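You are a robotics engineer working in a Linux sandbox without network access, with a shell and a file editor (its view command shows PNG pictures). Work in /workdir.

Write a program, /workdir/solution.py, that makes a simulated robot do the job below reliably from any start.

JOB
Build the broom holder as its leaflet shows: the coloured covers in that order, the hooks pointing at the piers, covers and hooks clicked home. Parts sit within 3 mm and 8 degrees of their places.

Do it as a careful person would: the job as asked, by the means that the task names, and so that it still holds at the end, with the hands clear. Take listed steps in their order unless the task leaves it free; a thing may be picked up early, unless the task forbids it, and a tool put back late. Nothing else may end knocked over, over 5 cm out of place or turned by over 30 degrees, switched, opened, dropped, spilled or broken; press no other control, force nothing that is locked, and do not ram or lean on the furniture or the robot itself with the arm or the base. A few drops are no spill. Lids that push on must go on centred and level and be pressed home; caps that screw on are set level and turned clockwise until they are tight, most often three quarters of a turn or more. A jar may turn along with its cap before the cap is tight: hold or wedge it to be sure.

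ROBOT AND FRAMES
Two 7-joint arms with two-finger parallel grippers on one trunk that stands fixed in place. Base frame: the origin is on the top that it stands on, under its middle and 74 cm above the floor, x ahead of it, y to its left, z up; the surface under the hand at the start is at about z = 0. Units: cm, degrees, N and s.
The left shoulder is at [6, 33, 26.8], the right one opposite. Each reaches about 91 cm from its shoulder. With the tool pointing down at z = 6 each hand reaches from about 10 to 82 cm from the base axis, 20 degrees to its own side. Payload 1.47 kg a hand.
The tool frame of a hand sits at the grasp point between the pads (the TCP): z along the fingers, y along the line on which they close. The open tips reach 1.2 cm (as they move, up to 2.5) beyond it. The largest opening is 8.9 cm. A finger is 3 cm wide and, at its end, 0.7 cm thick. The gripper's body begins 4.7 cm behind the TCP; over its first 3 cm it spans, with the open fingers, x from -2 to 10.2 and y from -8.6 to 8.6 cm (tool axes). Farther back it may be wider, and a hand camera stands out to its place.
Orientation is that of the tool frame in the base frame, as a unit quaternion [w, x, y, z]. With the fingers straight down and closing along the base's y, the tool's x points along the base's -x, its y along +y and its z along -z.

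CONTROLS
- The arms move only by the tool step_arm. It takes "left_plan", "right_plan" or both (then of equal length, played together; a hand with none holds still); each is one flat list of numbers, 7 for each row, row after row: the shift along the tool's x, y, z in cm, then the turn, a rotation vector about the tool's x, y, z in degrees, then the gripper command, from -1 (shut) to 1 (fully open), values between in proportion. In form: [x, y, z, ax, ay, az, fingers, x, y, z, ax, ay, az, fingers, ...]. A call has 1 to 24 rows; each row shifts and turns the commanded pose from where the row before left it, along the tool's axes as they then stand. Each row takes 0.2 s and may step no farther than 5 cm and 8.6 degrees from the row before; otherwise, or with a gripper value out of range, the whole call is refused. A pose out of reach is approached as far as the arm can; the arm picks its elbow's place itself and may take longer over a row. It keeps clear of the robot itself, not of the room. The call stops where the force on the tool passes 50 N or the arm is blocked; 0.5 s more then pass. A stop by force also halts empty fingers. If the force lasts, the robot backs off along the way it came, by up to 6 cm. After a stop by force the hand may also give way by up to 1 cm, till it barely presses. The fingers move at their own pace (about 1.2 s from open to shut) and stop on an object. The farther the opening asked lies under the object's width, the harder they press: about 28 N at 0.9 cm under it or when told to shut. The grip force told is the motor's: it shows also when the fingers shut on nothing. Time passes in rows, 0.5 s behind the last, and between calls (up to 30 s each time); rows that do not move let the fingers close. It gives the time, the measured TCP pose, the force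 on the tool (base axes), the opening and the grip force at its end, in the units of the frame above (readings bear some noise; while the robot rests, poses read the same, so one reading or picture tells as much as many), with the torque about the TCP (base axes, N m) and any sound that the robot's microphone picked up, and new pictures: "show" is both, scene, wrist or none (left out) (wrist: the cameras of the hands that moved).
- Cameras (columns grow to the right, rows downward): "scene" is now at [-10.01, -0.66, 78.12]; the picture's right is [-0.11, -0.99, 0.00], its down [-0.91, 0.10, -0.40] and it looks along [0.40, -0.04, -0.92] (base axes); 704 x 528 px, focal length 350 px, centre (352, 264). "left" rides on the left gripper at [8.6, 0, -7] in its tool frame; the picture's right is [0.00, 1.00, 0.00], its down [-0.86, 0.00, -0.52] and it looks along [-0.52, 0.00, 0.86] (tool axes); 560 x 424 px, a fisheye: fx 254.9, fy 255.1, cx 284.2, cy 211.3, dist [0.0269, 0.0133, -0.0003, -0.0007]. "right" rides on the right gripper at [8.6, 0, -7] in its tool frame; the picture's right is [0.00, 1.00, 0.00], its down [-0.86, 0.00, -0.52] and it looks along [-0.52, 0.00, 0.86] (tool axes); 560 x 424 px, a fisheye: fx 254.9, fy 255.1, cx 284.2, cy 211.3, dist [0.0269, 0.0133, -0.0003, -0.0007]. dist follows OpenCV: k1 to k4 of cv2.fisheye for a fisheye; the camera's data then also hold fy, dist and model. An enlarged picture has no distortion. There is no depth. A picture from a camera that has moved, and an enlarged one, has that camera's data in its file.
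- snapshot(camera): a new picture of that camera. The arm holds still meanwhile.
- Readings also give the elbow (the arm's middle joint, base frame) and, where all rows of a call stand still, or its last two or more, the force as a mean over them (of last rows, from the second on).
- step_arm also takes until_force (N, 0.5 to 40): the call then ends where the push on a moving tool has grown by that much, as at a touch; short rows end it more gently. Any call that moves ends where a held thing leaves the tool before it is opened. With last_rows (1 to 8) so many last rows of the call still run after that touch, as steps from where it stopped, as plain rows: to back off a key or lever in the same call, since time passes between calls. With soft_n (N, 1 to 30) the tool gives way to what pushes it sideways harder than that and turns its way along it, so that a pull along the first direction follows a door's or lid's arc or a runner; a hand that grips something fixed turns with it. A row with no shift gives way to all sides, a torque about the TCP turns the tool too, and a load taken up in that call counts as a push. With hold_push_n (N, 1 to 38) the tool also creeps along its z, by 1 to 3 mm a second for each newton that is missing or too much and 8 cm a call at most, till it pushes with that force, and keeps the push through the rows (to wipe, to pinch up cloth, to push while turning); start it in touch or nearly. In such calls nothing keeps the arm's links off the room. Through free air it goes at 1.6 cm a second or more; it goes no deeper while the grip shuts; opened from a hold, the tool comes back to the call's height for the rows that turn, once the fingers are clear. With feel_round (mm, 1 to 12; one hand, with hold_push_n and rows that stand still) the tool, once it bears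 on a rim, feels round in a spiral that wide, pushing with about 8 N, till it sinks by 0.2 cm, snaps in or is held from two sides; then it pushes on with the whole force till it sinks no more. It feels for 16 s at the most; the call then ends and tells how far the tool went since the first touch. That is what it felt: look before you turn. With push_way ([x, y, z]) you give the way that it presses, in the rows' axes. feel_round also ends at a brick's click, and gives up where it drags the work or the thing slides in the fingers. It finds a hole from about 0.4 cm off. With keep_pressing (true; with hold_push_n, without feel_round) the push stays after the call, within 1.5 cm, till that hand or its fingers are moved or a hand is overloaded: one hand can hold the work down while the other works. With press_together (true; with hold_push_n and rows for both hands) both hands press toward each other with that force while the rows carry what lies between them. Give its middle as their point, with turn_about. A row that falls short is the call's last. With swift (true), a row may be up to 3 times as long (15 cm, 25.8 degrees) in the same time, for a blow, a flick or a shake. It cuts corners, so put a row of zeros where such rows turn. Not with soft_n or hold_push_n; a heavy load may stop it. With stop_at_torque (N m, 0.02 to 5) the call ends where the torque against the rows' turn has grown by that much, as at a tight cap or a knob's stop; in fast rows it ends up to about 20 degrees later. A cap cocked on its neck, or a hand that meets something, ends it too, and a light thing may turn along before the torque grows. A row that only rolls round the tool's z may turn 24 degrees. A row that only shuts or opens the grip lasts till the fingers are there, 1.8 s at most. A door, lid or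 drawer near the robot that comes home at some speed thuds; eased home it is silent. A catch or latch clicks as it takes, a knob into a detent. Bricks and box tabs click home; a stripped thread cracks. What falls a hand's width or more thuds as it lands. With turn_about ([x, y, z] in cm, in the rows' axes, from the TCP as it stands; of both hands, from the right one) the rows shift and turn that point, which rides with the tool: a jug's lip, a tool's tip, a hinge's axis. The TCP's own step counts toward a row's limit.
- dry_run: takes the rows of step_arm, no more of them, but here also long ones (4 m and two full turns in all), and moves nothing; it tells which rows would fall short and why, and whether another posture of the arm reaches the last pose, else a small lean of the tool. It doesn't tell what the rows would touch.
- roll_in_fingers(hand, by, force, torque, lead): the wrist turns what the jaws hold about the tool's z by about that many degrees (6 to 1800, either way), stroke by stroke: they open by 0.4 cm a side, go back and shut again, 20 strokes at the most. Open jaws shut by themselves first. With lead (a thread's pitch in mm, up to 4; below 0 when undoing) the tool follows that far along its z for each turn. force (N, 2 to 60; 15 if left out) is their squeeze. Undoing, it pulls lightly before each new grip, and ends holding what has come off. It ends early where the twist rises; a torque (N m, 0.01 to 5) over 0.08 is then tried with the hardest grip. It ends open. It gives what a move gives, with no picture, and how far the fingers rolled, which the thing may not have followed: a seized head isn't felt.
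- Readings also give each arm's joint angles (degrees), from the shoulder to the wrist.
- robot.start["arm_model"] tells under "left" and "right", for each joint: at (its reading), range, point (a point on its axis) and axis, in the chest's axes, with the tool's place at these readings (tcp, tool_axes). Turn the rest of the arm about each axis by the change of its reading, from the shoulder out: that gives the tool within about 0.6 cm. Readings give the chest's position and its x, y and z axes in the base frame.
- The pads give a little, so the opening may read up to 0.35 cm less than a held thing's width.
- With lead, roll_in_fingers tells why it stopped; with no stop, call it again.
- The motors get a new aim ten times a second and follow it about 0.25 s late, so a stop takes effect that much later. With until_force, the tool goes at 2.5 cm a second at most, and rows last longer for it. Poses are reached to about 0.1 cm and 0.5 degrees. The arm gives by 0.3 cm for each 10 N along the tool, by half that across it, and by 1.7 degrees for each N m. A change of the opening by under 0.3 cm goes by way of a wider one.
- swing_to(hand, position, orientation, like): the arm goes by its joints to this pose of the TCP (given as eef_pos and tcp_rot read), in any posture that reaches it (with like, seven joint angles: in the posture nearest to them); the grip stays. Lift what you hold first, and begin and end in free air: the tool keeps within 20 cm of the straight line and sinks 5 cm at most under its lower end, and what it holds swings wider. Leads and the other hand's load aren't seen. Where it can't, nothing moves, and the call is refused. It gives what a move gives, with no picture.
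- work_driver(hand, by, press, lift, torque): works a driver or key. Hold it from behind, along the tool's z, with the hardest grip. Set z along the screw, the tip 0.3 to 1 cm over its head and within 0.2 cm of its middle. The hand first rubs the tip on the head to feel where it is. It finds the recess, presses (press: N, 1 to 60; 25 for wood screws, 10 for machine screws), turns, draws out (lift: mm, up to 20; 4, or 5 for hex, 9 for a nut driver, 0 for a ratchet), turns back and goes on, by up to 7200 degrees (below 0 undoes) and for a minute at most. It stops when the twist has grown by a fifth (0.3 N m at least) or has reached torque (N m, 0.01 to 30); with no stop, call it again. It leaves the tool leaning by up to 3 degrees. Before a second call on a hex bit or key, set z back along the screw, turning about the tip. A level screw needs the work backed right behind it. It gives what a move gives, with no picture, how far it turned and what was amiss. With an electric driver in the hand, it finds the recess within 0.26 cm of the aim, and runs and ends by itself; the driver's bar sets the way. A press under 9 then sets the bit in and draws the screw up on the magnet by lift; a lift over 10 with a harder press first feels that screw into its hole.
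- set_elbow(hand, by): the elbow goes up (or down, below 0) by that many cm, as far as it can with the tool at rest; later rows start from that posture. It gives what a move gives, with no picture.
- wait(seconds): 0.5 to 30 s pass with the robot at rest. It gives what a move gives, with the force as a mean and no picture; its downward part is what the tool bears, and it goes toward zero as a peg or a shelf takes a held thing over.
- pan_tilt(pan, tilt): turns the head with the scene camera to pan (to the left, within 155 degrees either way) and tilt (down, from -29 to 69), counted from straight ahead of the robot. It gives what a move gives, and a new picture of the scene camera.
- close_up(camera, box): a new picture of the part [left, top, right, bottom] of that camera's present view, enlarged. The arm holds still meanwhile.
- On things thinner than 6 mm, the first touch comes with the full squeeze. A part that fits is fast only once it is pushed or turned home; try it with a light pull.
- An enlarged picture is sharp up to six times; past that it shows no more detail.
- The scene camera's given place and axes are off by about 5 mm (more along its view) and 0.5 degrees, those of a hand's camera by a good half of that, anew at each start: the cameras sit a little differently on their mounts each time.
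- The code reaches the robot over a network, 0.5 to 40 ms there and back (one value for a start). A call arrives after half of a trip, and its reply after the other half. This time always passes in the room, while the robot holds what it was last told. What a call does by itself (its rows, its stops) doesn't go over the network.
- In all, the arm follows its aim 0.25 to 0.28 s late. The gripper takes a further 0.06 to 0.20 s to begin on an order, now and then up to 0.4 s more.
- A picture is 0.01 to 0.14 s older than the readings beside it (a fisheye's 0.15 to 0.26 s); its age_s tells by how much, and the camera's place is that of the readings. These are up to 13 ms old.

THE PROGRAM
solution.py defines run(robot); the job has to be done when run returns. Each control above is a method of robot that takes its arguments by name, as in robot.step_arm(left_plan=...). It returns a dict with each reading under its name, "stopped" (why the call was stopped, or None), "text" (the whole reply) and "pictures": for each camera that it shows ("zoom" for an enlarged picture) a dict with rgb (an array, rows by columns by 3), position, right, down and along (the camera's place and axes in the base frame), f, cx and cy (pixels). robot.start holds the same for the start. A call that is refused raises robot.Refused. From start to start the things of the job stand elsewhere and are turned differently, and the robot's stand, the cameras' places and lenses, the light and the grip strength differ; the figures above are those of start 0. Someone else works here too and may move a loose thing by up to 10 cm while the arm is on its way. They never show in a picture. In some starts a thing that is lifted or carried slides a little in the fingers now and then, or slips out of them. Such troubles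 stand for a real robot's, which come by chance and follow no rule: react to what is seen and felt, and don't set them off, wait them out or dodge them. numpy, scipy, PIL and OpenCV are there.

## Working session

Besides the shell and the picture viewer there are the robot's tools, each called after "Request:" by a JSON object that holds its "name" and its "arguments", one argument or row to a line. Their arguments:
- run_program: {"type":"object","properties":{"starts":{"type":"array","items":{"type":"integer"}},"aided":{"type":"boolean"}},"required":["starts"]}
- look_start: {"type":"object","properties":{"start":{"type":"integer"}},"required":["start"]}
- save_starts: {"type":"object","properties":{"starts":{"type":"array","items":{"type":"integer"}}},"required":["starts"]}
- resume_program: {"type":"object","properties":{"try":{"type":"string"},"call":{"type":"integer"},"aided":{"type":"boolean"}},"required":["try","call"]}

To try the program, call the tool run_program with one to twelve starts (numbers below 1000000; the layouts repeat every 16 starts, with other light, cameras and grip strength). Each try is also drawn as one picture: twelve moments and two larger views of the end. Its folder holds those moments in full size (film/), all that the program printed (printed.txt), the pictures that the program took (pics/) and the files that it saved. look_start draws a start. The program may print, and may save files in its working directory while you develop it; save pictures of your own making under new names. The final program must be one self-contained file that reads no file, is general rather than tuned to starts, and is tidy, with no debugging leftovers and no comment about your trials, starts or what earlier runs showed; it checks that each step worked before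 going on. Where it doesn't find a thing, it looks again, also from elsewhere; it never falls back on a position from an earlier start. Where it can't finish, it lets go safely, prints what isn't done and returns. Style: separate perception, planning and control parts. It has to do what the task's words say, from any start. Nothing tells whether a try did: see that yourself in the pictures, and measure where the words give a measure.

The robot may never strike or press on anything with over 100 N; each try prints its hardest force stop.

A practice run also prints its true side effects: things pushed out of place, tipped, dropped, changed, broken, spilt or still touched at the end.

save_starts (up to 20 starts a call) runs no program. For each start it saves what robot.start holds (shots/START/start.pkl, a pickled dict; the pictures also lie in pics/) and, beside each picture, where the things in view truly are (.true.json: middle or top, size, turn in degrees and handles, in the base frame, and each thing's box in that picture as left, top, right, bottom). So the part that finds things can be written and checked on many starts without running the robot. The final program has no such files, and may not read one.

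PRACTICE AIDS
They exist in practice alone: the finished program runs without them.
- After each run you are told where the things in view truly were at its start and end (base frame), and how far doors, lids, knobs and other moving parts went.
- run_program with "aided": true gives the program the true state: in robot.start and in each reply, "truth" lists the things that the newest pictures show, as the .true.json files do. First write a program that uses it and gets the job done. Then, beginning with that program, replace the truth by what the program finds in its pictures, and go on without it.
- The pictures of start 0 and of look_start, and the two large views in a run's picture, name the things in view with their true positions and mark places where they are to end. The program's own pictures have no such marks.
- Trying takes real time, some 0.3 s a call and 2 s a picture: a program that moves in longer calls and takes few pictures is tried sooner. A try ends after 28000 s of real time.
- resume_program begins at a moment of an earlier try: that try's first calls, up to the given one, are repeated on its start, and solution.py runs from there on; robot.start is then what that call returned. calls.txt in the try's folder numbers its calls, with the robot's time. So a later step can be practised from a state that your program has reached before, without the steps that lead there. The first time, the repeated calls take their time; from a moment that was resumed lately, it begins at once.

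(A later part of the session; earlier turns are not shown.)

```bash
cd /workdir && cat src/d_search.py
```

```text
# --------------------------------------------------------------------------
# Perception 2: colours, and finding things in a top view made of many pictures
# --------------------------------------------------------------------------

def ramp(value, zero, one):
    return np.clip((value - zero) / (one - zero), 0, 1)


def log_colours(view):
    """Log brightness, redness and blueness of every pixel."""
    red, green, blue = np.log(view.image + 4).transpose(2, 0, 1)
    return np.dstack([green, red - green, blue - green])


def open_pixels(view, solids=()):
    """Which pixels show neither the hand nor one of these solids."""
    coarse = np.mgrid[2:view.size[1]:4, 2:view.size[0]:4][::-1].transpose(1, 2, 0)
    pixels = coarse.reshape(-1, 2).astype(float)
    shut = view.hidden(view.screens + list(solids), pixels) | ~view.inside(pixels)
    shut = ndimage.binary_dilation(shut.reshape(coarse.shape[:2]), iterations=2)
    return cv2.resize((~shut).astype(np.float32), tuple(view.size), interpolation=cv2.INTER_NEAREST)


def learn_table_hue(views):
    """Set each camera's table hue from wide views, which mostly show the table."""
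    for source in {view.source for view in views}:
        hues = [log_colours(view)[open_pixels(view) > 0][::7, 1:] for view in views if view.source is source]
        hues = np.vstack(hues)
        source.table_hue = np.median(hues, 0)
        for radius in (0.1, 0.05, 0.05):
            source.table_hue = np.median(hues[np.linalg.norm(hues - source.table_hue, axis=1) < radius], 0)


class Tints:
    """A picture's colours relative to the table's, and how much (0 to 1) each pixel looks like a material."""

    TRAY_LIGHT, TRAY_HUE = -0.3, np.array([-0.18, 0.27])

    def __init__(self, view, screens=()):
        self.view, self.open = view, open_pixels(view, screens)
        colours = log_colours(view)
        hue = colours[..., 1:] - view.source.table_hue
        light = colours[..., 0]
        table, tray = ((np.linalg.norm(hue - h, axis=-1) < 0.06) & (self.open > 0) for h in (0, self.TRAY_HUE))
        levels = np.concatenate([light[table], light[tray] - self.TRAY_LIGHT, [np.median(light)]])
        self.light = (light - np.percentile(levels, 60)).astype(np.float32)
        self.red, self.blue = hue.astype(np.float32).transpose(2, 0, 1)

    def of(self, material):
        light, red, blue = self.light, self.red, self.blue
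        cool, grey = blue - red, np.hypot(red + 0.06, blue - 0.14)
        factors = {
            'tray': lambda: (ramp(cool, 0.24, 0.36), ramp(cool, 0.85, 0.7), ramp(blue, 0.05, 0.15)),
            'white': lambda: (ramp(light + 2 * blue, 0.15, 0.35), ramp(cool, 0.3, 0.2), ramp(light, -0.3, -0.1)),
            'wood': lambda: (ramp(red, 0.15, 0.3), ramp(blue, -0.05, -0.15), ramp(red + blue, -0.4, -0.2)),
            'black': lambda: (ramp(light + 4 * np.clip(grey, 0.02, 0.11), 0.02, -0.22), ramp(grey, 0.24, 0.14)),
            'dark': lambda: (ramp(light + 4 * np.clip(grey, 0.02, 0.12), 0.0, -0.4), ramp(cool, 0.5, 0.35), ramp(red, 0.5, 0.3)),
            'red': lambda: (ramp(red, 0.3, 0.55), ramp(red + blue, 0.3, 0.5)),
            'yellow': lambda: (ramp(blue, -0.25, -0.45), ramp(red, -0.15, 0), ramp(red + blue, -0.1, -0.3)),
            'green': lambda: (ramp(red, -0.2, -0.4), ramp(blue, 0.1, 0)),
            'blue': lambda: (ramp(blue, 0.36, 0.48), ramp(light, -1.2, -0.9))}
        return functools.reduce(np.multiply, factors[material]())


class TopView:
    """The table from above, put together from many views."""

    STEP = 0.25
    CORNER, SIZE = np.array([-4.0, -74.0]), (304, 592)

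    def __init__(self, views, screens):
        self.views = views
        self.tints = [Tints(view, screens) for view in views]
        self.cells = self.CORNER + self.STEP * np.moveaxis(np.indices(self.SIZE), 0, -1)

    def layers(self, z, *materials):
        """How much each cell at this height looks like each material; 0 where too few views show it."""
        points = np.dstack([self.cells, np.full(self.SIZE, z)]).astype(np.float32)
        total, weights = np.zeros((len(materials), *self.SIZE), np.float32), np.zeros(self.SIZE, np.float32)
        for tints in self.tints:
            pixels, ray = tints.view.project(points), points - tints.view.camera[:3, 3]
            steep = (ray[..., 2] ** 2 / (ray ** 2).sum(-1)) ** 2
            weight = lookup(tints.open, pixels) * tints.view.inside(pixels) * steep
            total += [weight * lookup(tints.of(material), pixels) for material in materials]
            weights += weight
        return total / np.maximum(weights, 0.25)

    def footprint(self, solids, margin=0.0):
        """The cells under these solids, or within a margin of them."""
        mask = np.zeros(self.SIZE, np.uint8)
        for solid in solids:
            corners = np.round((solid.corners[:, :2] - self.CORNER) / self.STEP).astype(np.int32)
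            cv2.fillConvexPoly(mask, cv2.convexHull(corners[:, ::-1].copy()), 1)
        return cv2.distanceTransform(1 - mask, cv2.DIST_L2, 3) * self.STEP <= margin

    def peaks(self, score, least, apart, most):
        """The cells of the highest scores, some cm apart."""
        score, found = score.copy(), []
        while len(found) < most and score.max() > least:
            found.append(np.unravel_index(score.argmax(), score.shape))
            score[np.linalg.norm(self.cells - self.cells[found[-1]], axis=-1) < apart] = -np.inf
        return found

    def rectangles(self, layer, half, border, yaws, most, least=0.3):
        """Level poses at which a rectangle is filled by the layer and the border round it is not."""
        reach = int(np.hypot(*np.add(half, border)) / self.STEP) + 1
        grid = self.STEP * np.moveaxis(np.mgrid[-reach:reach + 1, -reach:reach + 1], 0, -1)
        scores = []
        for yaw in yaws:
            out = (np.abs(grid @ turn(Z, yaw)[:2, :2]) - half).max(-1)
            inner, outer = out < 0, (out >= 0) & (out < border)
            scores.append(cv2.filter2D(layer, -1, inner / inner.sum() - outer / outer.sum()))
        best = np.argmax(scores, 0)
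        return [shift(*self.cells[cell], 0) @ turn(Z, yaws[best[cell]])
                for cell in self.peaks(np.max(scores, 0), least, 1.6 * min(half), most)]


def level_doubt(sideways, upward, yaw):
    return [sideways, sideways, upward, 0.02, 0.02, yaw]


def best_fit(views, shape, guesses, doubt, reaches, others=()):
    """The best of the fits from some guesses: its pose (None without guesses) and its share of edges seen."""
    fits = [fit_shape(views, shape, guess, doubt, reaches, others) for guess in guesses]
    return max(fits, key=lambda fit: fit[1], default=(None, 0.0))


def both_ways(poses):
    return [T @ turn(Z, angle) for T in poses for angle in (0, 180)]


def find_leaflet(top):
    strips = top.rectangles(top.layers(1.5, 'white')[0], (2.0, 21.0), 2.0, np.arange(-24, 25, 2), 3, 0.15)
    guesses = [T @ shift(-2.5, 0, 0) for T in strips]
    return best_fit(top.views, LEAFLET, guesses, level_doubt(3, 0.05, 5), (2.0, 1.0, 0.5, 0.3))[0]


def align_rail(views, T, radius, others=()):
    """The rail's pose near T, set by its outline and by its holes, and the share of the holes' edges seen."""
    doubt = level_doubt(1, 0.03, 3)
    T = fit_shape(views, RAIL, T, doubt, (0.6 * radius, 0.4), others)[0]
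    T = fit_shape(views, RAIL, slid(views, RAIL_HOLES, T, radius, others), doubt, (0.4, 0.2, 0.1), others)[0]
    return T, fit_shape(views, RAIL_HOLES, T, doubt, (0.2,), others)[1]


def find_rail(top):
    """The rail's pose; each view has its own vote on which way round it lies."""
    white, wood = top.layers(2.5, 'white', 'wood')
    guesses = top.rectangles(np.maximum(white, wood), (19.5, 4.8), 1.5, np.arange(0, 180, 3), 1)
    votes = [sum(align_rail([view], T, 2.0)[1] for view in top.views) for T in both_ways(guesses)]
    return align_rail(top.views, both_ways(guesses)[np.argmax(votes)], 2.0)[0] if guesses else None


def find_trays(top):
    """The poses of the axles' tray and of the hooks' tray, or None."""
    guesses = top.rectangles(top.layers(1.2, 'tray')[0], TRAY_HALF, 1.5, np.arange(0, 180, 3), 2)
    if len(guesses) < 2:
        return None
    fits = [[best_fit(top.views, shape, both_ways([guess]), level_doubt(1, 0.005, 3), (0.8, 0.5, 0.3, 0.2))
             for guess in guesses] for shape in (AXLE_TRAY, HOOK_TRAY)]
    k = int(fits[1][1][1] + fits[0][0][1] < fits[1][0][1] + fits[0][1][1])
    return fits[0][k][0], fits[1][1 - k][0]


def read_leaflet(views, leaflet):
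    """The covers' colours from left to right in the leaflet's plan view, or None."""
    step = 0.1
    cells = np.mgrid[27:41.5:step, 1.5:8:step, :1][..., 0].transpose(1, 2, 0)
    points = carry(leaflet @ SHEET, cells)
    total, weights = np.zeros((len(COLOURS), *cells.shape[:2])), np.zeros(cells.shape[:2])
    for view in views:
        tints, pixels = Tints(view), view.project(points)
        weight = lookup(tints.open, pixels) * view.inside(pixels) * view.scale(points.mean((0, 1))) ** 4
        total += [weight * lookup(tints.of(colour), pixels) for colour in COLOURS]
        weights += weight
    maps = ndimage.gaussian_filter(total / np.maximum(weights, 1), (0, 0.3 / step, 0.3 / step))
    spots = np.array([cells[np.unravel_index(layer.argmax(), layer.shape)][:2] for layer in maps])
    order = np.argsort(spots[:, 0])
    in_a_row = np.ptp(spots[:, 1]) < 1.0 and np.diff(spots[order, 0]).min() > 1.2
    return [COLOURS[k] for k in order] if in_a_row and maps.max((1, 2)).min() > 0.25 else None


def find_cloths(top, free):
    """Flat hulls round the coloured patches that are too large to be covers."""
    coloured = (top.layers(1.0, 'yellow', 'green', 'red').max(0) > 0.5) & free
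    labels, count = ndimage.label(ndimage.binary_opening(coloured, iterations=2))
    patches = [top.cells[labels == k + 1] for k in range(count)]
    return [Solid([[*cell, z] for cell in patch[ConvexHull(patch).vertices] for z in (0, 2.5)])
            for patch in patches if len(patch) * top.STEP ** 2 > 50]


def find_spots(top, material, free, most):
    """Points at which something small of a material may be, the likeliest first."""
    heights = np.array([0.9, 1.6, 2.6, 3.6])
    layers = np.array([ndimage.gaussian_filter(top.layers(z, material)[0], 0.45 / top.STEP) for z in heights])
    score = (layers.max(0) + layers.mean(0)) / 2 * free
    return [np.append(top.cells[cell], np.average(heights, weights=layers[:, cell[0], cell[1]] ** 2))
            for cell in top.peaks(score, 0.15, 2.6, most)]


class Volume:
    """How much the space round a point looks like a material from all views at once."""

    STEP, SIZE = 0.15, np.array([64, 64, 64])

    def __init__(self, views, material, point, others):
        self.corner = np.append(point[:2] - self.STEP * self.SIZE[:2] / 2, max(point[2] - 5, -0.3))
        self.points = self.corner + self.STEP * np.moveaxis(np.indices(self.SIZE), 0, -1)
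        flat = self.points.reshape(self.SIZE[0], -1, 3)
        total, weights = np.zeros((2, *flat.shape[:2]))
        for view in views:
            tints, pixels = Tints(view), view.project(flat)
            weight = lookup(tints.open, pixels) * view.inside(pixels)
            total += weight * np.log(0.15 + 0.85 * lookup(cv2.blur(tints.of(material), (3, 3)), pixels))
            weights += weight
        values = np.exp(total / np.maximum(weights, 1)) * (weights > 1.5)
        self.values = values.reshape(self.SIZE).astype(np.float32)
        self.put(others, 0.35)
        self.values[self.points[..., 2] < -0.1] = -1

    def put(self, solids, value):
        self.values[Obstacles(solids).clearance(self.points, 0.1, table=False) < 0] = value

    def fill(self, axes, places, points):
        """The mean value at some points, for each of the axes (3 x 3) with each of its places."""
        world = (points @ axes.transpose(0, 2, 1))[:, None] + (places - self.corner)[..., None, :]
        i, j, k = np.moveaxis(np.clip(np.rint(world / self.STEP).astype(np.int32), 0, self.SIZE - 1), -1, 0)
        return self.values[i, j, k].mean(-1)

    def poses(self, kind, most):
        """Some distinct poses in which a part fills the volume best, with how well they do."""
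        core, body = core_and_body(kind.shape)
        lattice, values = self.points[8:-8:2, 8:-8:2, ::2].reshape(-1, 3), self.values[8:-8:2, 8:-8:2, ::2].ravel()
        places = lattice[np.argsort(-values)[:min(400, max((values > 0.6).sum(), 20))]]
        axes = distinct_turns(kind)
        coarse = np.vstack([self.fill(some, places[None], body[::len(body) // 32]) for some in np.array_split(axes, 12)])
        random, found = np.random.default_rng(0), []
        for k in np.argsort(-coarse.max(1))[:30]:
            R, place = axes[k], places[coarse[k].argmax()]
            for scale in (1, 1, 0.7, 0.5, 0.35, 0.25):
                spread = scale * random.normal(size=(80, 6)) * (np.arange(80) > 0)[:, None]
                Rs, moved = Rotation.from_rotvec(0.12 * spread[:, 3:]).as_matrix() @ R, place + 0.13 * spread[:, :3]
                fills = self.fill(Rs, moved[:, None], body)[:, 0]
                R, place = Rs[fills.argmax()], moved[fills.argmax()]
            found.append((fills.max(), frame(*R.T, place) @ shift(*-core)))
        best = []
        for fill, T in sorted(found, key=lambda item: -item[0]):
            if len(best) < most and all(not alike(kind, T, other, 0.5, 20) for _, other in best):
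                best.append((fill, T))
        return best


def misfit(kind, A, B):
    """How far apart the middles of two poses of a part are, and by what angle they differ at the least."""
    traces = np.einsum('sij,ij->s', A[:3, :3] @ kind.symmetries[:, :3, :3], B[:3, :3])
    angle = np.degrees(np.arccos(np.clip((traces.max() - 1) / 2, -1, 1)))
    if len(kind.symmetries) > 4:
        angle = np.degrees(np.arccos(min(abs(A[:3, 2] @ B[:3, 2]), 1)))
    return np.linalg.norm(carry(A, kind.shape.middle) - carry(B, kind.shape.middle)), angle


def alike(kind, A, B, distance, angle):
    return (np.array(misfit(kind, A, B)) < (distance, angle)).all()


@functools.lru_cache(maxsize=None)
def core_and_body(shape):
    """A point deep in the shape, and points just under its surface, counted from that point."""
    points = [p + 0.1 * unit(solid.corners.mean(0) - p) for solid in shape.solids for p in [skin(solid, 0.5)]]
    core = shape.middle * Z
    return core, np.vstack(points) - core


@functools.lru_cache(maxsize=None)
def distinct_turns(kind):
    """Turns that come within about 15 degrees of every way in which the part can lie."""
    tips = [turn(Z, yaw) @ turn(X, tilt) for tilt in range(0, 181, 18)
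            for yaw in np.arange(0, 360, 360 / max(round(20 * np.sin(np.radians(tilt))), 1))
            if tilt <= 90 or len(kind.symmetries) == 1]
    spins = range(0, 720 // max(len(kind.symmetries), 2), 20)
    return np.array([(tip @ turn(Z, spin))[:3, :3] for tip in tips for spin in spins])


FREE_DOUBT = [0.5, 0.5, 0.5, 12, 12, 12]


def find_parts(views, kind, material, point, others, most=1):
    """The poses of parts that lie in any way near a point, from views of it from several sides."""
    volume, found, shape = Volume(views, material, point, others), [], kind.shape
    core, body = core_and_body(shape)

    def judged(guess):
        T, share = fit_shape(views, shape, guess, FREE_DOUBT, (0.3, 0.2, 0.1, 0.06), others)
        sunk = max(0, -carry(T, shape.corners)[:, 2].min() - 0.15)
        return share + 0.5 * volume.fill(T[None, :3, :3], carry(T, core)[None, None], body)[0, 0] - sunk, T

    while len(found) < most:
        fits = [judged(T) for fill, T in volume.poses(kind, 5) if fill > 0.55]
        merit, T = max(fits, key=lambda fit: fit[0], default=(0, None))
        if merit > 0.65 and len(kind.symmetries) == 1:
            rolls = [turn(Z, angle) for angle in (-90, -55, -25, 25, 55, 90, 180)]
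            fits += [judged(T @ roll) for roll in rolls]
            merit, T = max(fits, key=lambda fit: fit[0])
        if merit < 0.93:
            break
        found.append(T)
        others = others + placed(shape.solids, T)
        volume.put([Solid(carry(T, shape.middle + 1.15 * (shape.corners - shape.middle)))], 0)
    return found


def jaw_stiffness(tool, T, sideways, downward, angle):
    """How well a held part's pose is known: the jaws fix it, but for a slide along their faces and a turn between them."""
    x, y, z = tool[:3, :3].T
    swing = np.radians(np.cross(y, T[:3, 3] - carry(tool, (0, 0, 1.5))))
    modes = np.array([[*x * sideways, 0, 0, 0], [*z * sideways, 0, 0, 0], [*(y * y[2] - Z) * downward, 0, 0, 0],
                      [*swing * angle, *y * angle]])
    return np.linalg.inv(modes.T @ modes + np.diag(np.square([0.03] * 3 + [0.7] * 3)))


def find_load(view, part, guess, touched=False):
    """The pose of a held part and the share of its edges seen; after a touch, the guess has the right height."""
    shape = part.kind.shape
    if touched:
        stiffness = jaw_stiffness(view.tool, guess, 0.4, 0.0, 4) + np.diag([0, 0, 1 / 0.02 ** 2, 0, 0, 0])
    else:
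        stiffness = jaw_stiffness(view.tool, guess, 0.04, 0.3, 3)
    T, share = fit_shape([view], shape, guess, stiffness, (0.3, 0.15, 0.08, 0.05))
    if share < 0.65:
        pivot = view.tool @ shift(0, 0, 1.5)
        for drop, angle in itertools.product((0, 0.4, 0.8, 1.2), (0, -10, 10, -22, 22)):
            slipped = shift(0, 0, -drop * (not touched)) @ pivot @ turn(Y, angle) @ inverse(pivot) @ guess
            fit = fit_shape([view], shape, slipped, jaw_stiffness(view.tool, slipped, 0.15, 0.4, 6), (0.4, 0.2, 0.1, 0.05))
            T, share = fit if fit[1] > share + 0.05 else (T, share)
    return T, share
```

```bash
cd /workdir && cat src/e_world.py src/f_arms.py
```

```text
# --------------------------------------------------------------------------
# Perception 3: what is known of the table
# --------------------------------------------------------------------------

@dataclass(eq=False)
class Part:
    """A loose part and its pose, or a fitted one and its pose in the rail's frame."""

    kind: Kind
    pose: np.ndarray
    colour: str = ''

    @property
    def name(self):
        return f'{self.colour} {self.kind.name}'.strip()

    @property
    def middle(self):
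        return carry(self.pose, self.kind.shape.middle)

    @property
    def solids(self):
        return placed(self.kind.shape.solids, self.pose)


class World:
    """The poses of everything on the table."""

    def __init__(self, fixtures):
        self.fixtures = fixtures
        self.leaflet = self.rail = self.order = None
        self.trays, self.cloths, self.loose, self.fitted = [], [], [], []

    def seats_for(self, kind, colour=''):
        """The empty seats for such a part, in the rail's frame."""
        taken = [part.pose for part in self.fitted if part.kind is kind]
        return [seat for k, seat in enumerate(kind.seats)
                if (not colour or self.order[k] == colour) and all(gap(seat, T)[0] > 2 for T in taken)]

    def lacking(self, kind, colour=''):
        """How many more such parts are needed than are known."""
        return len(self.seats_for(kind, colour)) - sum(part.kind is kind and part.colour == colour for part in self.loose)

    def add(self, part):
        """Note a loose part, unless it is not needed or is known already."""
        if self.lacking(part.kind, part.colour) > 0 and not self.explains(part.middle, 0.3):
            self.loose.append(part)

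    def explains(self, point, margin):
        """Whether a known loose part is at this point."""
        return any(solid.clearance(point) < margin for part in self.loose for solid in part.solids)

    def tall_things(self):
        if self.leaflet is None:
            return self.fixtures + [Solid([[x, y, z] for x, z in ((42, 0), (57, 26), (90, 26), (90, 0)) for y in (-90, 90)])]
        return self.fixtures + placed(LEAFLET.solids + [WALL], self.leaflet)

    def on_rail(self, without=None):
        return placed([solid for part in self.fitted if part is not without for solid in part.solids], self.rail)

    def solids(self, without=None):
        """Everything hard whose shape is known."""
        solids = self.tall_things() + placed(RAIL.solids, self.rail) + self.on_rail(without)
        for shape, T in zip((AXLE_TRAY, HOOK_TRAY), self.trays):
            solids += placed(shape.solids, T)
        return solids + [solid for part in self.loose if part is not without for solid in part.solids]

    def near(self, point, radius, without=None):
        """The solids that come within a radius of a point."""
        return [solid for solid in self.solids(without) if solid.clearance(point) < radius]

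    def floor(self, point):
        """The height of the tray's floor or of the table under a point."""
        return TRAY_FLOOR * any((np.abs(carry(inverse(T), point)[:2]) < TRAY_HALF).all() for T in self.trays)

    def open_table(self, top):
        """The cells of a top view on which parts that are not yet known may be."""
        known = [solid for part in self.loose for solid in part.solids]
        return ~top.footprint(self.tall_things() + placed(RAIL.solids, self.rail)) & ~top.footprint(known, 1.2)

    def take_stock(self, top):
        """Find the cloths, the parts that still lie where they were, and those that stand as they are laid out."""
        before, self.loose = self.loose, []
        self.cloths = find_cloths(top, self.open_table(top))
        for part in before:
            T, share = fit_shape(top.views, part.kind.shape, part.pose, level_doubt(0.1, 0.02, 2), (0.25, 0.15))
            if share > 0.4 and gap(T, part.pose)[0] < 0.3:
                self.add(part)
        self.add_level(top.views, AXLES, [self.trays[0] @ shift(RACK_X, y, 0) for y in RACK_AXLE_YS], 0.3)
        for colour, layer in zip(COLOURS, top.layers(1.2, *COLOURS)):
            guesses = top.rectangles(layer * self.open_table(top), (2.4, 1.9), 1.0, np.arange(0, 180, 10), 4, 0.2)
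            self.add_level(top.views, COVERS, guesses, 1.0, colour)
        spots = find_spots(top, 'black', self.open_table(top), 16)
        self.add_level(top.views, ROLLERS, [shift(*spot[:2], 0) for spot in spots], 1.0)

    def add_level(self, views, kind, guesses, radius, colour=''):
        """Note the parts that stand level within a radius of some guesses."""
        fits = []
        for guess in guesses:
            guess = slid(views, kind.shape, shift(0, 0, self.floor(guess[:3, 3])) @ guess, radius)
            fits.append(fit_shape(views, kind.shape, guess, level_doubt(radius, 0.01, 8), (0.5 * radius, 0.3, 0.2)))
        for T, share in sorted(fits, key=lambda fit: -fit[1]):
            if share > 0.48:
                self.add(Part(kind, T, colour))


# --------------------------------------------------------------------------
# Planning 1: arm postures and collision-free routes
# --------------------------------------------------------------------------

class Obstacles:
    """The table top and some solids on it."""

    def __init__(self, solids):
        self.solids = list(solids)
        self.boxes = [(solid.corners.min(0), solid.corners.max(0)) for solid in self.solids]

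    def clearance(self, points, most, table=True):
        """The free distance round each point, told up to the given most."""
        flat = points.reshape(-1, 3)
        free = np.minimum(flat[:, 2], most) if table else np.full(len(flat), float(most))
        lowest, highest = flat.min(0) - most, flat.max(0) + most
        for solid, (low, high) in zip(self.solids, self.boxes):
            if (low < highest).all() and (high > lowest).all():
                near = np.flatnonzero(((flat > low - most) & (flat < high + most)).all(1))
                if len(near):
                    free[near] = np.minimum(free[near], solid.clearance(flat[near]))
        return free.reshape(points.shape[:-1])

    def least(self, poses, points, most, table=True):
        """For each pose, the least clearance of these points that ride on it."""
        world = points @ poses[:, :3, :3].transpose(0, 2, 1) + poses[:, None, :3, 3]
        return self.clearance(world, most, table).min(1)


class Arm:
    """Kinematics of one arm, worked for many postures at once."""

    LEVER = 25.0
    WRIST_RADIUS = 4.6

    def __init__(self, start, name):
        model, chest = start['arm_model'][name], frame(*start['chest axes'], start['chest position'])
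        self.rest, self.limits = np.array(model['at']), np.array(model['range'])
        self.points = carry(chest, model['point'])
        self.axes = unit(np.array(model['axis']) @ chest[:3, :3].T)
        self.tool = chest @ frame(*model['tool_axes'], model['tcp'])
        self.foot = self.points[0] * [1, 1, 0]
        x, y, _ = self.foot
        self.column = [drum(6.5, 0, 1.4, x, y, corners=16), drum(4.9, 0, 32, x, y, corners=16)]
        self.seeds = np.array([[swivel, -20, -swivel, 120, twist, bend, roll] for roll in (-120, 0, 120)
                               for swivel, twist, bend in ((0, 0, 75), (35, 70, 75), (-35, -70, 75), (0, 150, -40))], float)

    def forward(self, postures):
        """Each joint's point and axis, and the tool's pose."""
        n = len(postures)
        R, t = np.tile(np.eye(3), (n, 1, 1)), np.zeros((n, 3))
        points, axes = np.empty((n, 7, 3)), np.empty((n, 7, 3))
        angles = np.radians(postures - self.rest)[:, :, None, None]
        for i, (point, axis) in enumerate(zip(self.points, self.axes)):
            points[:, i], axes[:, i] = R @ point + t, R @ axis
            K = np.cross(np.eye(3), axis)
            R = R @ (np.eye(3) + np.sin(angles[:, i]) * K + (1 - np.cos(angles[:, i])) * (K @ K))
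            t = points[:, i] - R @ point
        moved = np.tile(np.eye(4), (n, 1, 1))
        moved[:, :3, :3], moved[:, :3, 3] = R, t
        return points, axes, moved @ self.tool

    def solve(self, poses, postures, steps=14, tidy=0.0):
        """Postures near the given ones that reach the poses, and whether they do.

        With tidy, the spare freedom is used to straighten the elbow and to leave the joints' ends.
        """
        q = np.array(postures, float)
        low, high = self.limits[:, 0] + 3, self.limits[:, 1] - 3
        for step in range(steps):
            points, axes, tools = self.forward(q)
            spin = poses[..., :3, :3] @ tools[:, :3, :3].transpose(0, 2, 1)
            sine = 0.5 * (spin - spin.transpose(0, 2, 1))[:, [2, 0, 1], [1, 2, 0]]
            angle = np.arctan2(np.linalg.norm(sine, axis=1), 0.5 * (np.trace(spin, axis1=1, axis2=2) - 1))
            error = np.hstack([poses[..., :3, 3] - tools[:, :3, 3], self.LEVER * angle[:, None] * unit(sine + 1e-12)])
            J = np.concatenate([np.cross(axes, tools[:, None, :3, 3] - points), self.LEVER * axes], 2)
            back = J @ np.linalg.inv(J.transpose(0, 2, 1) @ J + 1.5 * np.eye(6))
            change = np.degrees(back @ error[..., None])
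            if tidy and step < steps - 6:
                wish = -tidy * q * [0, 0, 1, 0, 0.3, 0, 0] + np.clip(q, low + 18, high - 18) - q
                change += wish[..., None] - back @ (J.transpose(0, 2, 1) @ wish[..., None])
            change = change[..., 0]
            q = np.clip(q + change / np.maximum(1, np.abs(change).max(1, keepdims=True) / 30), low, high)
        return q, np.linalg.norm(error, axis=1) < 0.08

    def link_centres(self, postures):
        """Centres of spheres that cover the elbow, the forearm and the wrist, and the tool's pose."""
        points, axes, tools = self.forward(postures)
        elbow, wrist = points[:, 3], points[:, 4]
        forearm = axes[:, 4] * np.sign(((elbow - wrist) * axes[:, 4]).sum(1))[:, None]
        behind = [tools[:, :3, 3] - back * tools[:, :3, 2] for back in (17.0, 21.0, 25.0)]
        centres = [elbow] + [wrist + t * forearm for t in (32, 24, 16, 8, 0)] + behind
        return np.stack(centres, 1), tools

    def link_clearance(self, postures, obstacles, most=4.0):
        centres, _ = self.link_centres(postures)
        return obstacles.clearance(centres, most + self.WRIST_RADIUS).min(1) - self.WRIST_RADIUS

    def strain(self, postures):
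        """How awkward each posture is."""
        slack = np.minimum(postures - self.limits[:, 0], self.limits[:, 1] - postures)
        near_end = (np.maximum(0, 1 - slack / 18) ** 2).sum(1)
        stretched = np.maximum(0, 1 - (postures[:, 3] - self.limits[3, 0]) / 40)
        return np.abs(postures) @ [0.002, 0, 0.01, 0, 0.004, 0, 0.001] + 2 * near_end + stretched

    def reach(self, paths, now, obstacles):
        """For each list of tool poses: the best postures that follow it (or None), and their cost."""
        paths = np.array(paths)
        seeds = np.tile(np.vstack([now, self.seeds]), (len(paths), 1, 1))
        wrists = paths[:, 0, :3, 3] - 25 * paths[:, 0, :3, 2] - self.foot
        seeds[:, 1:, 0] += np.sign(self.axes[0, 2]) * heading(wrists.T)[:, None]
        owner = np.repeat(np.arange(len(paths)), seeds.shape[1])
        q, good = self.solve(paths[owner, 0], seeds.reshape(-1, 7), steps=30, tidy=0.3)
        owner, postures = owner[good], q[good][:, None]
        for k in range(1, paths.shape[1]):
            if len(owner):
                q, good = self.solve(paths[owner, k], postures[:, -1], steps=10)
                good &= np.abs(q - postures[:, -1]).max(1) < 45
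                owner, postures = owner[good], np.concatenate([postures, q[:, None]], 1)[good]
        best, costs = [None] * len(paths), np.full(len(paths), np.inf)
        if len(owner):
            flat = postures.reshape(-1, 7)
            free = self.link_clearance(flat, obstacles).reshape(len(owner), -1).min(1)
            cost = self.strain(flat).reshape(len(owner), -1).max(1) + 0.5 * (4 - free)
            cost += 0.002 * np.abs(postures[:, -1] - now).max(1) + np.where(free < 1.0, np.inf, 0)
            for k in np.argsort(-cost):
                if np.isfinite(cost[k]):
                    best[owner[k]], costs[owner[k]] = postures[k], cost[k]
        return best, costs

    def clearance(self, postures, obstacles, riders, most=4.0):
        """The least clearance of the links and of the points that ride on the tool."""
        tools = self.forward(postures)[2]
        return np.minimum(self.link_clearance(postures, obstacles, most), obstacles.least(tools, riders, most))

    def clear_between(self, a, b, obstacles, riders):
        """Whether the joints may go straight from a to b: with 1.5 cm to spare, or nearly as much as at the ends."""
        share = np.linspace(0, 1, int(np.abs(b - a).max() / 3) + 6)[:, None]
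        postures = a + share * (b - a)
        free = self.clearance(postures, obstacles, riders)
        tcp = self.forward(postures)[2][:, :3, 3]
        need = [free[end] - 0.3 + 0.15 * np.linalg.norm(tcp - tcp[end], axis=1) for end in (0, -1)]
        return (free >= np.minimum(1.5, np.minimum(*need))).all()

    def above(self, posture):
        """Postures like this one with the tool drawn up into free air."""
        tool = self.forward(posture[None])[2][0]
        outward = (tool[:3, 3] - self.foot) * [1, 1, 0]
        radius = np.linalg.norm(outward)
        moves = [unit(outward) * (np.clip(radius, 26, far) - radius) + Z * max(height - tool[2, 3], 3)
                 for height, far in ((19, 58), (27, 42))]
        q, good = self.solve(np.array([shift(*move) @ tool for move in moves]), [posture] * len(moves))
        return list(q[good])

    def routes(self, a, b, obstacles, riders):
        """Lists of postures that lead from a to b clear of the obstacles, the simplest first."""
        known = {}

        def clear(p, q):
            key = (p.tobytes(), q.tobytes())
            if key not in known:
                known[key] = self.clear_between(p, q, obstacles, riders)
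            return known[key]

        if clear(a, b):
            yield [b]
        ups, downs = ([[]] + [[q] for q in self.above(end)] for end in (a, b))
        hubs = [[]] + [[np.array([j1, -25, 0, 125, 0, 80, (a[6] + b[6]) / 2])] for j1 in ((a[0] + b[0]) / 2, 0, -45)]
        for hub, up, down in itertools.product(hubs, ups, downs):
            way = [a] + up + hub + down + [b]
            if len(way) > 2 and all(clear(p, q) for p, q in zip(way, way[1:])):
                yield way[1:]

    def legs(self, a, b):
        """The way from a to b, cut into legs on which the tool keeps near a straight line."""
        tcp = self.forward(np.array([a, (a + b) / 2, b]))[2][:, :3, 3]
        bow = tcp[1] - (tcp[0] + tcp[2]) / 2
        if np.linalg.norm(bow) < 12 and tcp[1, 2] > min(tcp[0, 2], tcp[2, 2]) - 3:
            return [b]
        return self.legs(a, (a + b) / 2) + self.legs((a + b) / 2, b)
```

```bash
cd /workdir && cat src/g_grasps.py src/h_control.py
```

```text
# --------------------------------------------------------------------------
# Planning 2: where to look from, how to grip, and where to put things down
# --------------------------------------------------------------------------

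CRUISE = 9.8  # the hands and their loads travel above this height
CLUTTER = block((-30, 90), (-120, 120), (0, 7.3))


def facing_down(camera_heading, lean=0.0):
    """The tool's axes with the camera on that side of it; a lean tips the camera's side up."""
    return turn(Z, camera_heading) @ turn(Y, -lean) @ turn(X, 180)


def camera_at(hand, point, axes):
    """The tool pose with these axes that puts the camera at a point."""
    return shift(*(point - (axes @ hand.camera.mount)[:3, 3])) @ axes


def airspace(world):
    return Obstacles(world.tall_things() + [CLUTTER])


def in_reach(hand, paths, costs, world, batch=8):
    """Yield (cost, path, postures) for those paths of tool poses that the arm can follow, cheap ones first."""
    order = [k for k in np.argsort(costs) if np.isfinite(costs[k])]
    tall, ready = Obstacles(world.tall_things() + [CLUTTER.at(shift(0, 0, -5))]), []
    for first in range(0, len(order), batch):
        chosen = order[first:first + batch]
        for k, postures, strain in zip(chosen, *hand.arm.reach([paths[k] for k in chosen], hand.posture, tall)):
            if postures is not None:
                heapq.heappush(ready, (costs[k] + strain, k, postures))
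        while ready and (first + batch >= len(order) or ready[0][0] < costs[order[first + batch]] + 0.7):
            cost, k, postures = heapq.heappop(ready)
            yield cost, paths[k], postures


def look_poses(hand, world, point, distance, taken, without=None):
    """Yield tool poses and postures that show a point from another side than the views taken."""
    axes = np.array([facing_down(h, lean) for lean in (-15, 0, 15, 30, 45, 60) for h in range(0, 360, 15)])
    sight = (axes @ hand.camera.mount)[:, :3, :3] @ unit(np.array([0, -0.12, 1]))
    poses = np.array([camera_at(hand, point - distance * ray, T) for ray, T in zip(sight, axes)])
    slant = np.degrees(np.arccos(-sight[:, 2]))
    costs = ((slant - 33) / 30) ** 2 + 0.004 * np.array([gap(T, hand.tool)[1] for T in poses])
    for view in taken:
        apart = np.degrees(np.arccos(np.clip(sight @ unit(point - view.camera[:3, 3]), -1, 1)))
        costs += 4 * np.maximum(0, 1 - apart / 60) ** 2
    costs += 0.5 * sum(solid.meets(point, -sight, distance) for solid in world.solids(without))
    for solid, aside in itertools.product(world.tall_things(), ring(2.0, 0, corners=4)):
        costs += 1.0 * solid.meets(point + aside, -sight, distance)
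    costs[airspace(world).least(poses, hand.riders(), 3.0) < 2.0] = np.inf
    for _, (pose,), (posture,) in in_reach(hand, poses[:, None], costs, world):
        yield pose, posture


def thickness(solids, xs, zs):
    """For a grid in x and z, the least and the greatest y of the solids (nan where there is none)."""
    cells = np.stack(np.meshgrid(xs, [0.0], zs, [1.0], indexing='ij'), -1)[:, 0, :, 0]
    low, high = np.full((2, len(xs), len(zs)), np.nan)
    for solid in solids:
        slope = np.where(np.abs(solid.planes[:, 1]) < 1e-6, 1e-6, solid.planes[:, 1])
        y = -(cells @ solid.planes.T) / slope
        first, last = y[..., slope < 0].max(-1), y[..., slope > 0].min(-1)
        low = np.fmin(low, np.where(first < last, first, np.nan))
        high = np.fmax(high, np.where(first < last, last, np.nan))
    return low, high


@dataclass(eq=False)
class Grip:
    """The tool's pose in a part's frame, the width held, and how poor the hold is."""

    pose: np.ndarray
    width: float
    cost: float


def grips_along(shape, axes):
    """All grips with the tool in these axes, the firmest first."""
    solids = placed(shape.solids, inverse(axes))
    corners = carry(inverse(axes), shape.corners)
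    (x0, _, z0), (x1, _, z1) = corners.min(0), corners.max(0)
    xs, zs = np.arange(x0 + 0.03, x1, 0.08), np.arange(z0 + 0.03, z1, 0.08)
    low, high = thickness(solids, xs, zs)
    x, z = np.meshgrid(xs, zs, indexing='ij')
    sides = np.arange(-2.7, 2.8, 0.3) + carry(inverse(axes), shape.middle)[0]
    grips = []
    for side, tip in itertools.product(sides, np.arange(z0 + 0.3, min(z0 + 3.0, z1 + 0.9), 0.12)):
        beyond = np.where(np.isnan(low), np.inf, np.maximum(np.abs(x - side) - 1.5, z - tip))
        if (beyond < -0.08).sum() < 4:
            continue
        left, right = low[beyond < 0.15].min(), high[beyond < 0.15].max()
        pinched = (beyond < -0.08) & (low < left + 0.04) & (high > right - 0.04)
        if pinched.sum() < 4 or right - left < 0.6:
            continue
        across, along, width = x[pinched], z[pinched], round(right - left, 1)
        cost = (0.25 / np.hypot(across.std(), along.std()) + 0.06 / (along.std() + 0.02)
                + 0.2 * abs(across.mean() - side) + 0.15 * max(0, tip - z0 - 2.1) + 0.02 * width)
        grips.append(Grip(axes @ shift(side, (left + right) / 2, tip - finger_tip(width)), width, cost))
    return sorted(grips, key=lambda grip: grip.cost)


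@functools.lru_cache(maxsize=None)
def grip_families(kind):
    """Lists of grips, one list for each way in which the tool may stand to the part."""
    angles = range(-90, 90, 15) if len(kind.symmetries) > 1 else range(-180, 180, 15)
    families = []
    for closing, angle in itertools.product(kind.pinches, angles):
        along = X if closing[2] else -Z
        families.append(grips_along(kind.shape, frame(np.cross(closing, along), closing, along, (0, 0, 0)) @ turn(Y, angle)))
    return [family for family in families if family]


def tilt_of(poses):
    return np.degrees(np.arccos(np.clip(-poses[..., 2, 2], -1, 1)))


class Site:
    """A place to fetch a part from or to bring it to: the part's possible poses there, and what is round it."""

    SLACK = 0.8  # the least by which the fingers open wider than the part

    def __init__(self, world, part, poses, costs=0.0, steepest=66.0, fussiness=0.5):
        self.world, self.shape, self.poses = world, part.kind.shape, np.array(poses)
        self.costs, self.steepest, self.fussiness = costs + np.zeros(len(poses)), steepest, fussiness
        self.obstacles, self.cloths = Obstacles(world.solids(part)), Obstacles(world.cloths)
        self.tall = Obstacles(world.tall_things())

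    def leaning(self, grip):
        """For each of the part's poses, what the tool's tilt costs with this grip."""
        tools = self.poses @ grip
        level = np.abs(tools[:, 2, 1]) < 0.7
        return np.where(level & (tilt_of(tools) <= self.steepest), self.costs + self.fussiness * (tilt_of(tools) / 45) ** 2, np.inf)

    def crowding(self, grip, width):
        """For each of the part's poses, what tilt and lack of room for the fingers cost with this grip."""
        costs, tools = self.leaning(grip), self.poses @ grip
        wide, shut = finger_points(round(width + self.SLACK, 1)), finger_points(width)
        for points in (wide[::9], np.vstack([wide, shut])):
            open_ = np.flatnonzero(np.isfinite(costs))
            if len(open_):
                costs[open_[self.obstacles.least(tools[open_], points, 0.2) < 0.1]] = np.inf
        open_ = np.flatnonzero(np.isfinite(costs))
        if len(open_):
            costs[open_] += 1.2 * (0.6 - self.obstacles.least(shift(0, 0, 0.5) @ tools[open_], wide, 0.6))
            costs[open_] += 0.4 * (self.cloths.least(tools[open_], wide, 0.2, table=False) < 0)
        return costs

    def path(self, pose, grip, width):
        """The tool's poses: drawn back from the part, at it, and with the part lifted clear."""
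        tool = pose @ grip
        tips = carry(tool, finger_points(width))[:, 2].min()
        lowest = min(tips, carry(pose, self.shape.corners)[:, 2].min())
        back = max((CRUISE - tips) / -tool[2, 2], 4.0)
        return np.array([tool @ shift(0, 0, -back), tool, shift(0, 0, CRUISE - lowest) @ tool])

    def ways(self, hand, grip, width):
        """Yield (cost, path, postures) for the ways in which a hand can visit the site with this grip."""
        costs = self.crowding(grip, width)
        paths = [self.path(pose, grip, width) if np.isfinite(cost) else None for pose, cost in zip(self.poses, costs)]
        wide = finger_points(round(width + self.SLACK, 1))
        for k in np.flatnonzero(np.isfinite(costs)):
            back, at, up = paths[k]
            swept = np.array([nudge(at, share * difference(end, at)) for end in (back, up) for share in (0, 0.08, 0.2, 0.4, 0.7, 1)])
            body = self.obstacles.least(swept, PALM_POINTS, 2.0).min()
            free = self.tall.least(swept, np.vstack([wide[::4], PALM_POINTS]), 4.0, table=False).min()
            if body < 0.5 or free < 1.0 or self.obstacles.least(swept, wide, 0.2).min() < 0.08:
                costs[k] = np.inf
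            costs[k] += 0.3 * (2 - body) + 0.3 * (4 - free) + 0.002 * gap(at, hand.tool)[1]
        yield from in_reach(hand, paths, costs, self.world)

    def opening(self, tool, width):
        """How wide the fingers may open there."""
        options = [round(width + slack, 1) for slack in (1.8, 1.3, self.SLACK)]
        free = [self.obstacles.least((shift(0, 0, 0.4) @ tool)[None], finger_points(wide), 0.35)[0] for wide in options]
        return options[np.argmax(np.array(free) >= free[-1] - 0.02)]


def best_grip(family, source, target):
    """The grip of a family that suits both sites best, and its cost."""
    best, least = None, np.inf
    floor = source.leaning(family[0].pose).min() + target.leaning(family[0].pose).min()
    for grip in family:
        if grip.cost + floor > least - 0.03:
            break
        cost = grip.cost + source.crowding(grip.pose, grip.width).min()
        if cost < least:
            cost += target.crowding(grip.pose, grip.width).min()
        if cost < least:
            best, least = grip, cost
    return best, least


def plan_picks(hands, kind, source, target):
    """Yield (hand, grip, path, postures) for picks after which the same hand can visit the target, best first.

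    The first of the hands is preferred.
    """
    queue, count = [], itertools.count()
    for family in grip_families(kind):
        bound = family[0].cost + source.leaning(family[0].pose).min() + target.leaning(family[0].pose).min()
        if np.isfinite(bound):
            heapq.heappush(queue, (bound, next(count), 'family', family))
    while queue:
        _, _, stage, item = heapq.heappop(queue)
        if stage == 'family':
            grip, cost = best_grip(item, source, target)
            for rank, hand in enumerate(hands if grip else ()):
                heapq.heappush(queue, (cost + 0.8 * rank, next(count), 'grip', (hand, grip, 0.8 * rank)))
        elif stage == 'grip':
            hand, grip, extra = item
            picks = list(itertools.islice(source.ways(hand, grip.pose, grip.width), 2))
            for placing, _, _ in itertools.islice(target.ways(hand, grip.pose, grip.width), 1 if picks else 0):
                for picking, path, postures in picks:
                    cost = grip.cost + picking + placing + extra - 1.5
                    heapq.heappush(queue, (cost, next(count), 'pick', (hand, grip, path, postures)))
        else:
            yield item


def free_spots(world, hands, part, most):
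    """Points on the table or in a tray with room round them and in easy reach, the best first, with their costs."""
    cells = np.mgrid[12:54:1.5, -63:64:1.5, :1].reshape(3, -1).T
    solids = world.solids(part) + world.cloths
    room, headroom = (Obstacles(solid for solid in solids if solid.corners[:, 2].max() > z).clearance(cells + z * Z, most, False)
                      for z, most in ((0.7, 6.0), (2.8, 16.0)))
    radius = np.array([np.linalg.norm(cells - hand.arm.foot, axis=1) for hand in hands])
    costs = 0.03 * np.abs(radius - 40).min(0) + 0.012 * np.linalg.norm(cells - part.middle * [1, 1, 0], axis=1)
    costs += 0.15 * (6 - room) + 0.05 * (16 - headroom) + np.where(room < 3.3, np.inf, 0)
    spots = []
    while len(spots) < most and np.isfinite(costs.min()):
        cell = cells[costs.argmin()]
        spots.append((cell + world.floor(cell) * Z, costs.min()))
        costs[np.linalg.norm(cells - cell, axis=1) < 9] = np.inf
    return spots


def resting_site(world, hands, part, rests):
    """The site of the poses in which a part may be put down where there is room."""
    kind, poses, costs = part.kind, [], []
    for (spot, toll), (rest, cost) in itertools.product(free_spots(world, hands, part, 6), rests):
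        corners = carry(rest, kind.shape.corners)
        lying = shift(*-carry(rest, kind.shape.middle)[:2], -corners[:, 2].min()) @ rest
        outward = min((spot - hand.arm.foot for hand in hands), key=np.linalg.norm)
        for yaw, symmetry in itertools.product(range(0, 360, 30), kind.symmetries[::max(len(kind.symmetries) // 4, 1)]):
            poses.append(shift(*spot) @ turn(Z, yaw) @ lying @ symmetry)
            costs.append(cost + toll + 0.6 * abs(unit(outward) @ poses[-1][:3, 2]))
    return Site(world, part, poses, np.array(costs) - min(costs))


def lying_site(world, part):
    return Site(world, part, part.pose @ part.kind.symmetries)


def seat_site(world, part):
    """The site of all the empty seats that suit a part."""
    poses = [world.rail @ seat @ part.kind.symmetries for seat in world.seats_for(part.kind, part.colour)]
    return Site(world, part, np.concatenate(poses), steepest=50.0, fussiness=1.0)


def leads_on(world, hands, part):
    """Whether a part that lay in this pose could be taken to its seat, or at least be stood up."""
    targets = [seat_site(world, part)]
    if abs(part.pose[2, 2]) < 0.9:
        targets.append(resting_site(world, hands, part, part.kind.rests[:1]))
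    return any(next(plan_picks(hands, part.kind, lying_site(world, part), target), None) for target in targets)


def pressing_ways(world, hand, part):
    """Yield (cost, path, postures) for setting the shut finger tips just above a fitted part."""
    top = world.rail @ part.pose @ shift(0, 0, part.kind.shape.corners[:, 2].max() + 0.4)
    tools = [shift(*top[:3, 3]) @ facing_down(h, lean) @ shift(0, 0, -finger_tip(0)) for h in range(0, 360, 30) for lean in (0, -15)]
    paths = [[shift(0, 0, CRUISE + 1 - top[2, 3]) @ tool, tool] for tool in tools]
    yield from in_reach(hand, paths, [0.03 * tilt_of(tool) + 0.004 * gap(tool, hand.tool)[1] for tool in tools], world)


# --------------------------------------------------------------------------
# Control: the two hands
# --------------------------------------------------------------------------

class Setback(Exception):
    """A step did not work out; the robot is at rest and may try again."""


class Link:
    """The connection to the robot: keeps the newest readings and the sounds heard."""

    def __init__(self, robot):
        self.robot, self.readings, self.sounds = robot, dict(robot.start), []

    def call(self, control, **arguments):
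        reply = getattr(self.robot, control)(**arguments)
        self.readings.update(reply)
        self.sounds += [line for line in reply['text'].lower().splitlines() if line.startswith('heard')]
        return reply

    def clicks(self):
        """How many parts have been heard to snap home and not to pop out again."""
        return sum(sound.count('snap') - sound.count('pop') for sound in self.sounds)


class Hand:
    """One arm with its gripper and camera."""

    FULL_WIDTH = 8.9

    def __init__(self, link, name):
        self.link, self.name = link, name
        start = link.robot.start
        self.arm = Arm(start, name)
        self.side = np.sign(self.arm.foot[1])
        picture = start['pictures'].get(name) or link.call('snapshot', camera=name)['pictures'][name]
        self.offset = np.zeros(3)
        self.camera = HandCamera(picture, self.tool)
        self.aim, self.opening = self.tool, self.FULL_WIDTH
        self.load = None  # the part that is held, with its pose in the tool's frame
        self.at_rest = True

    def reading(self, what):
        return self.link.readings[f'{self.name}_{what}']

    @property
    def tool(self):
        w, x, y, z = self.reading('tcp_rot')
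        return frame(*Rotation.from_quat([x, y, z, w]).as_matrix().T, self.reading('eef_pos') + self.offset)

    @property
    def posture(self):
        return np.array(self.reading('joint angles'), float)

    @property
    def width(self):
        return round(float(np.clip(self.reading('grip_width'), 0, self.FULL_WIDTH)), 1)

    def riders(self):
        """Points on everything that moves with the tool."""
        held = [solid.corners for solid in self.load.solids] if self.load else []
        return np.vstack([finger_points(self.width), PALM_POINTS] + held)

    def rest(self):
        if not self.at_rest:
            self.link.call('wait', seconds=0.8)
            self.at_rest = True

    def play(self, steps, **options):
        """Run rows (shift and turn in tool axes); tells why they were stopped, if so."""
        command = 2 * self.opening / self.FULL_WIDTH - 1
        plan = [float(value) for step in steps for value in (*step, command)]
        self.at_rest = False
        return self.link.call('step_arm', **{f'{self.name}_plan': plan}, **options)['stopped']

    def set_opening(self, width):
        self.opening = float(np.clip(width, 0, self.FULL_WIDTH))
        self.play([np.zeros(6)])

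    def glide(self, goal, pace=2.0, **options):
        """Move straight to a pose at this pace (cm a row); tells why it stopped short, if so."""
        start, (distance, angle) = self.aim, gap(goal, self.aim)
        count = int(np.ceil(max(distance / pace, angle / 6, 1)))
        move, steps = difference(goal, start), []
        for k in range(count):
            axes = nudge(start, move * k / count)[:3, :3]
            steps.append(np.concatenate([move[:3] @ axes, move[3:] @ axes]) / count)
        for first in range(0, count, 24):
            stopped = self.play(steps[first:first + 24], **options)
            if stopped:
                share = (self.tool[:3, 3] - start[:3, 3]) @ move[:3] / max(distance, 1e-3) ** 2
                self.aim = nudge(start, move * share)
                return stopped
        self.aim = goal
        return None

    def can_glide(self, goals):
        """Whether the robot itself finds straight moves through these poses in reach."""
        plan, here = [], self.aim
        for goal in goals:
            move = difference(goal, here)
            plan += [*move[:3] @ here[:3, :3], *move[3:] @ here[:3, :3], 2 * self.opening / self.FULL_WIDTH - 1]
            here = goal
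        reply = self.link.robot.dry_run(**{f'{self.name}_plan': [float(value) for value in plan]})
        return 'fall short' not in reply['text']

    def swing(self, goal, posture=None):
        """Go by the joints, which is the most exact way; tells whether the hand got there."""
        x, y, z, w = Rotation.from_matrix(goal[:3, :3]).as_quat()
        like = self.posture if posture is None else posture
        try:
            reply = self.link.call('swing_to', hand=self.name, position=(goal[:3, 3] - self.offset).tolist(),
                                   orientation=[float(w), float(x), float(y), float(z)], like=like.tolist())
        except self.link.robot.Refused:
            return False
        self.at_rest = False
        arrived = not reply['stopped'] and gap(self.tool, goal)[0] < 1.0
        self.aim = goal if arrived else self.tool
        return arrived

    def travel(self, goal, posture, obstacles):
        """Go to a pose in a posture, round the obstacles; tells whether the hand got there."""
        start = self.posture
        for route in itertools.islice(self.arm.routes(start, posture, obstacles, self.riders()), 3):
            way = [leg for a, b in zip([start] + route, route) for leg in self.arm.legs(a, b)]
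            poses = list(self.arm.forward(np.array(way))[2][:-1]) + [goal]
            if all(self.swing(pose, leg) for pose, leg in zip(poses, way)):
                return True
            if np.abs(self.posture - start).max() > 2:
                return False
        return False

    def view(self, point=None, radius=None):
        """A whole picture, or an enlarged one of this radius round a point."""
        self.rest()
        if point is None:
            picture = self.link.call('snapshot', camera=self.name)['pictures'][self.name]
        else:
            local = carry(inverse(self.tool @ self.camera.mount), point)
            half = np.clip(self.camera.lens.f[0] * np.arctan(radius / np.linalg.norm(local)), 47, 170)
            middle = np.clip(self.camera.lens.project(local), half, self.camera.size - half)
            box = np.concatenate([middle - half, middle + half]).tolist()
            picture = self.link.call('close_up', camera=self.name, box=box)['pictures']['zoom']
        return View(picture, self.tool, self.camera, placed(finger_solids(self.width) + PALM[:1], self.tool))
```

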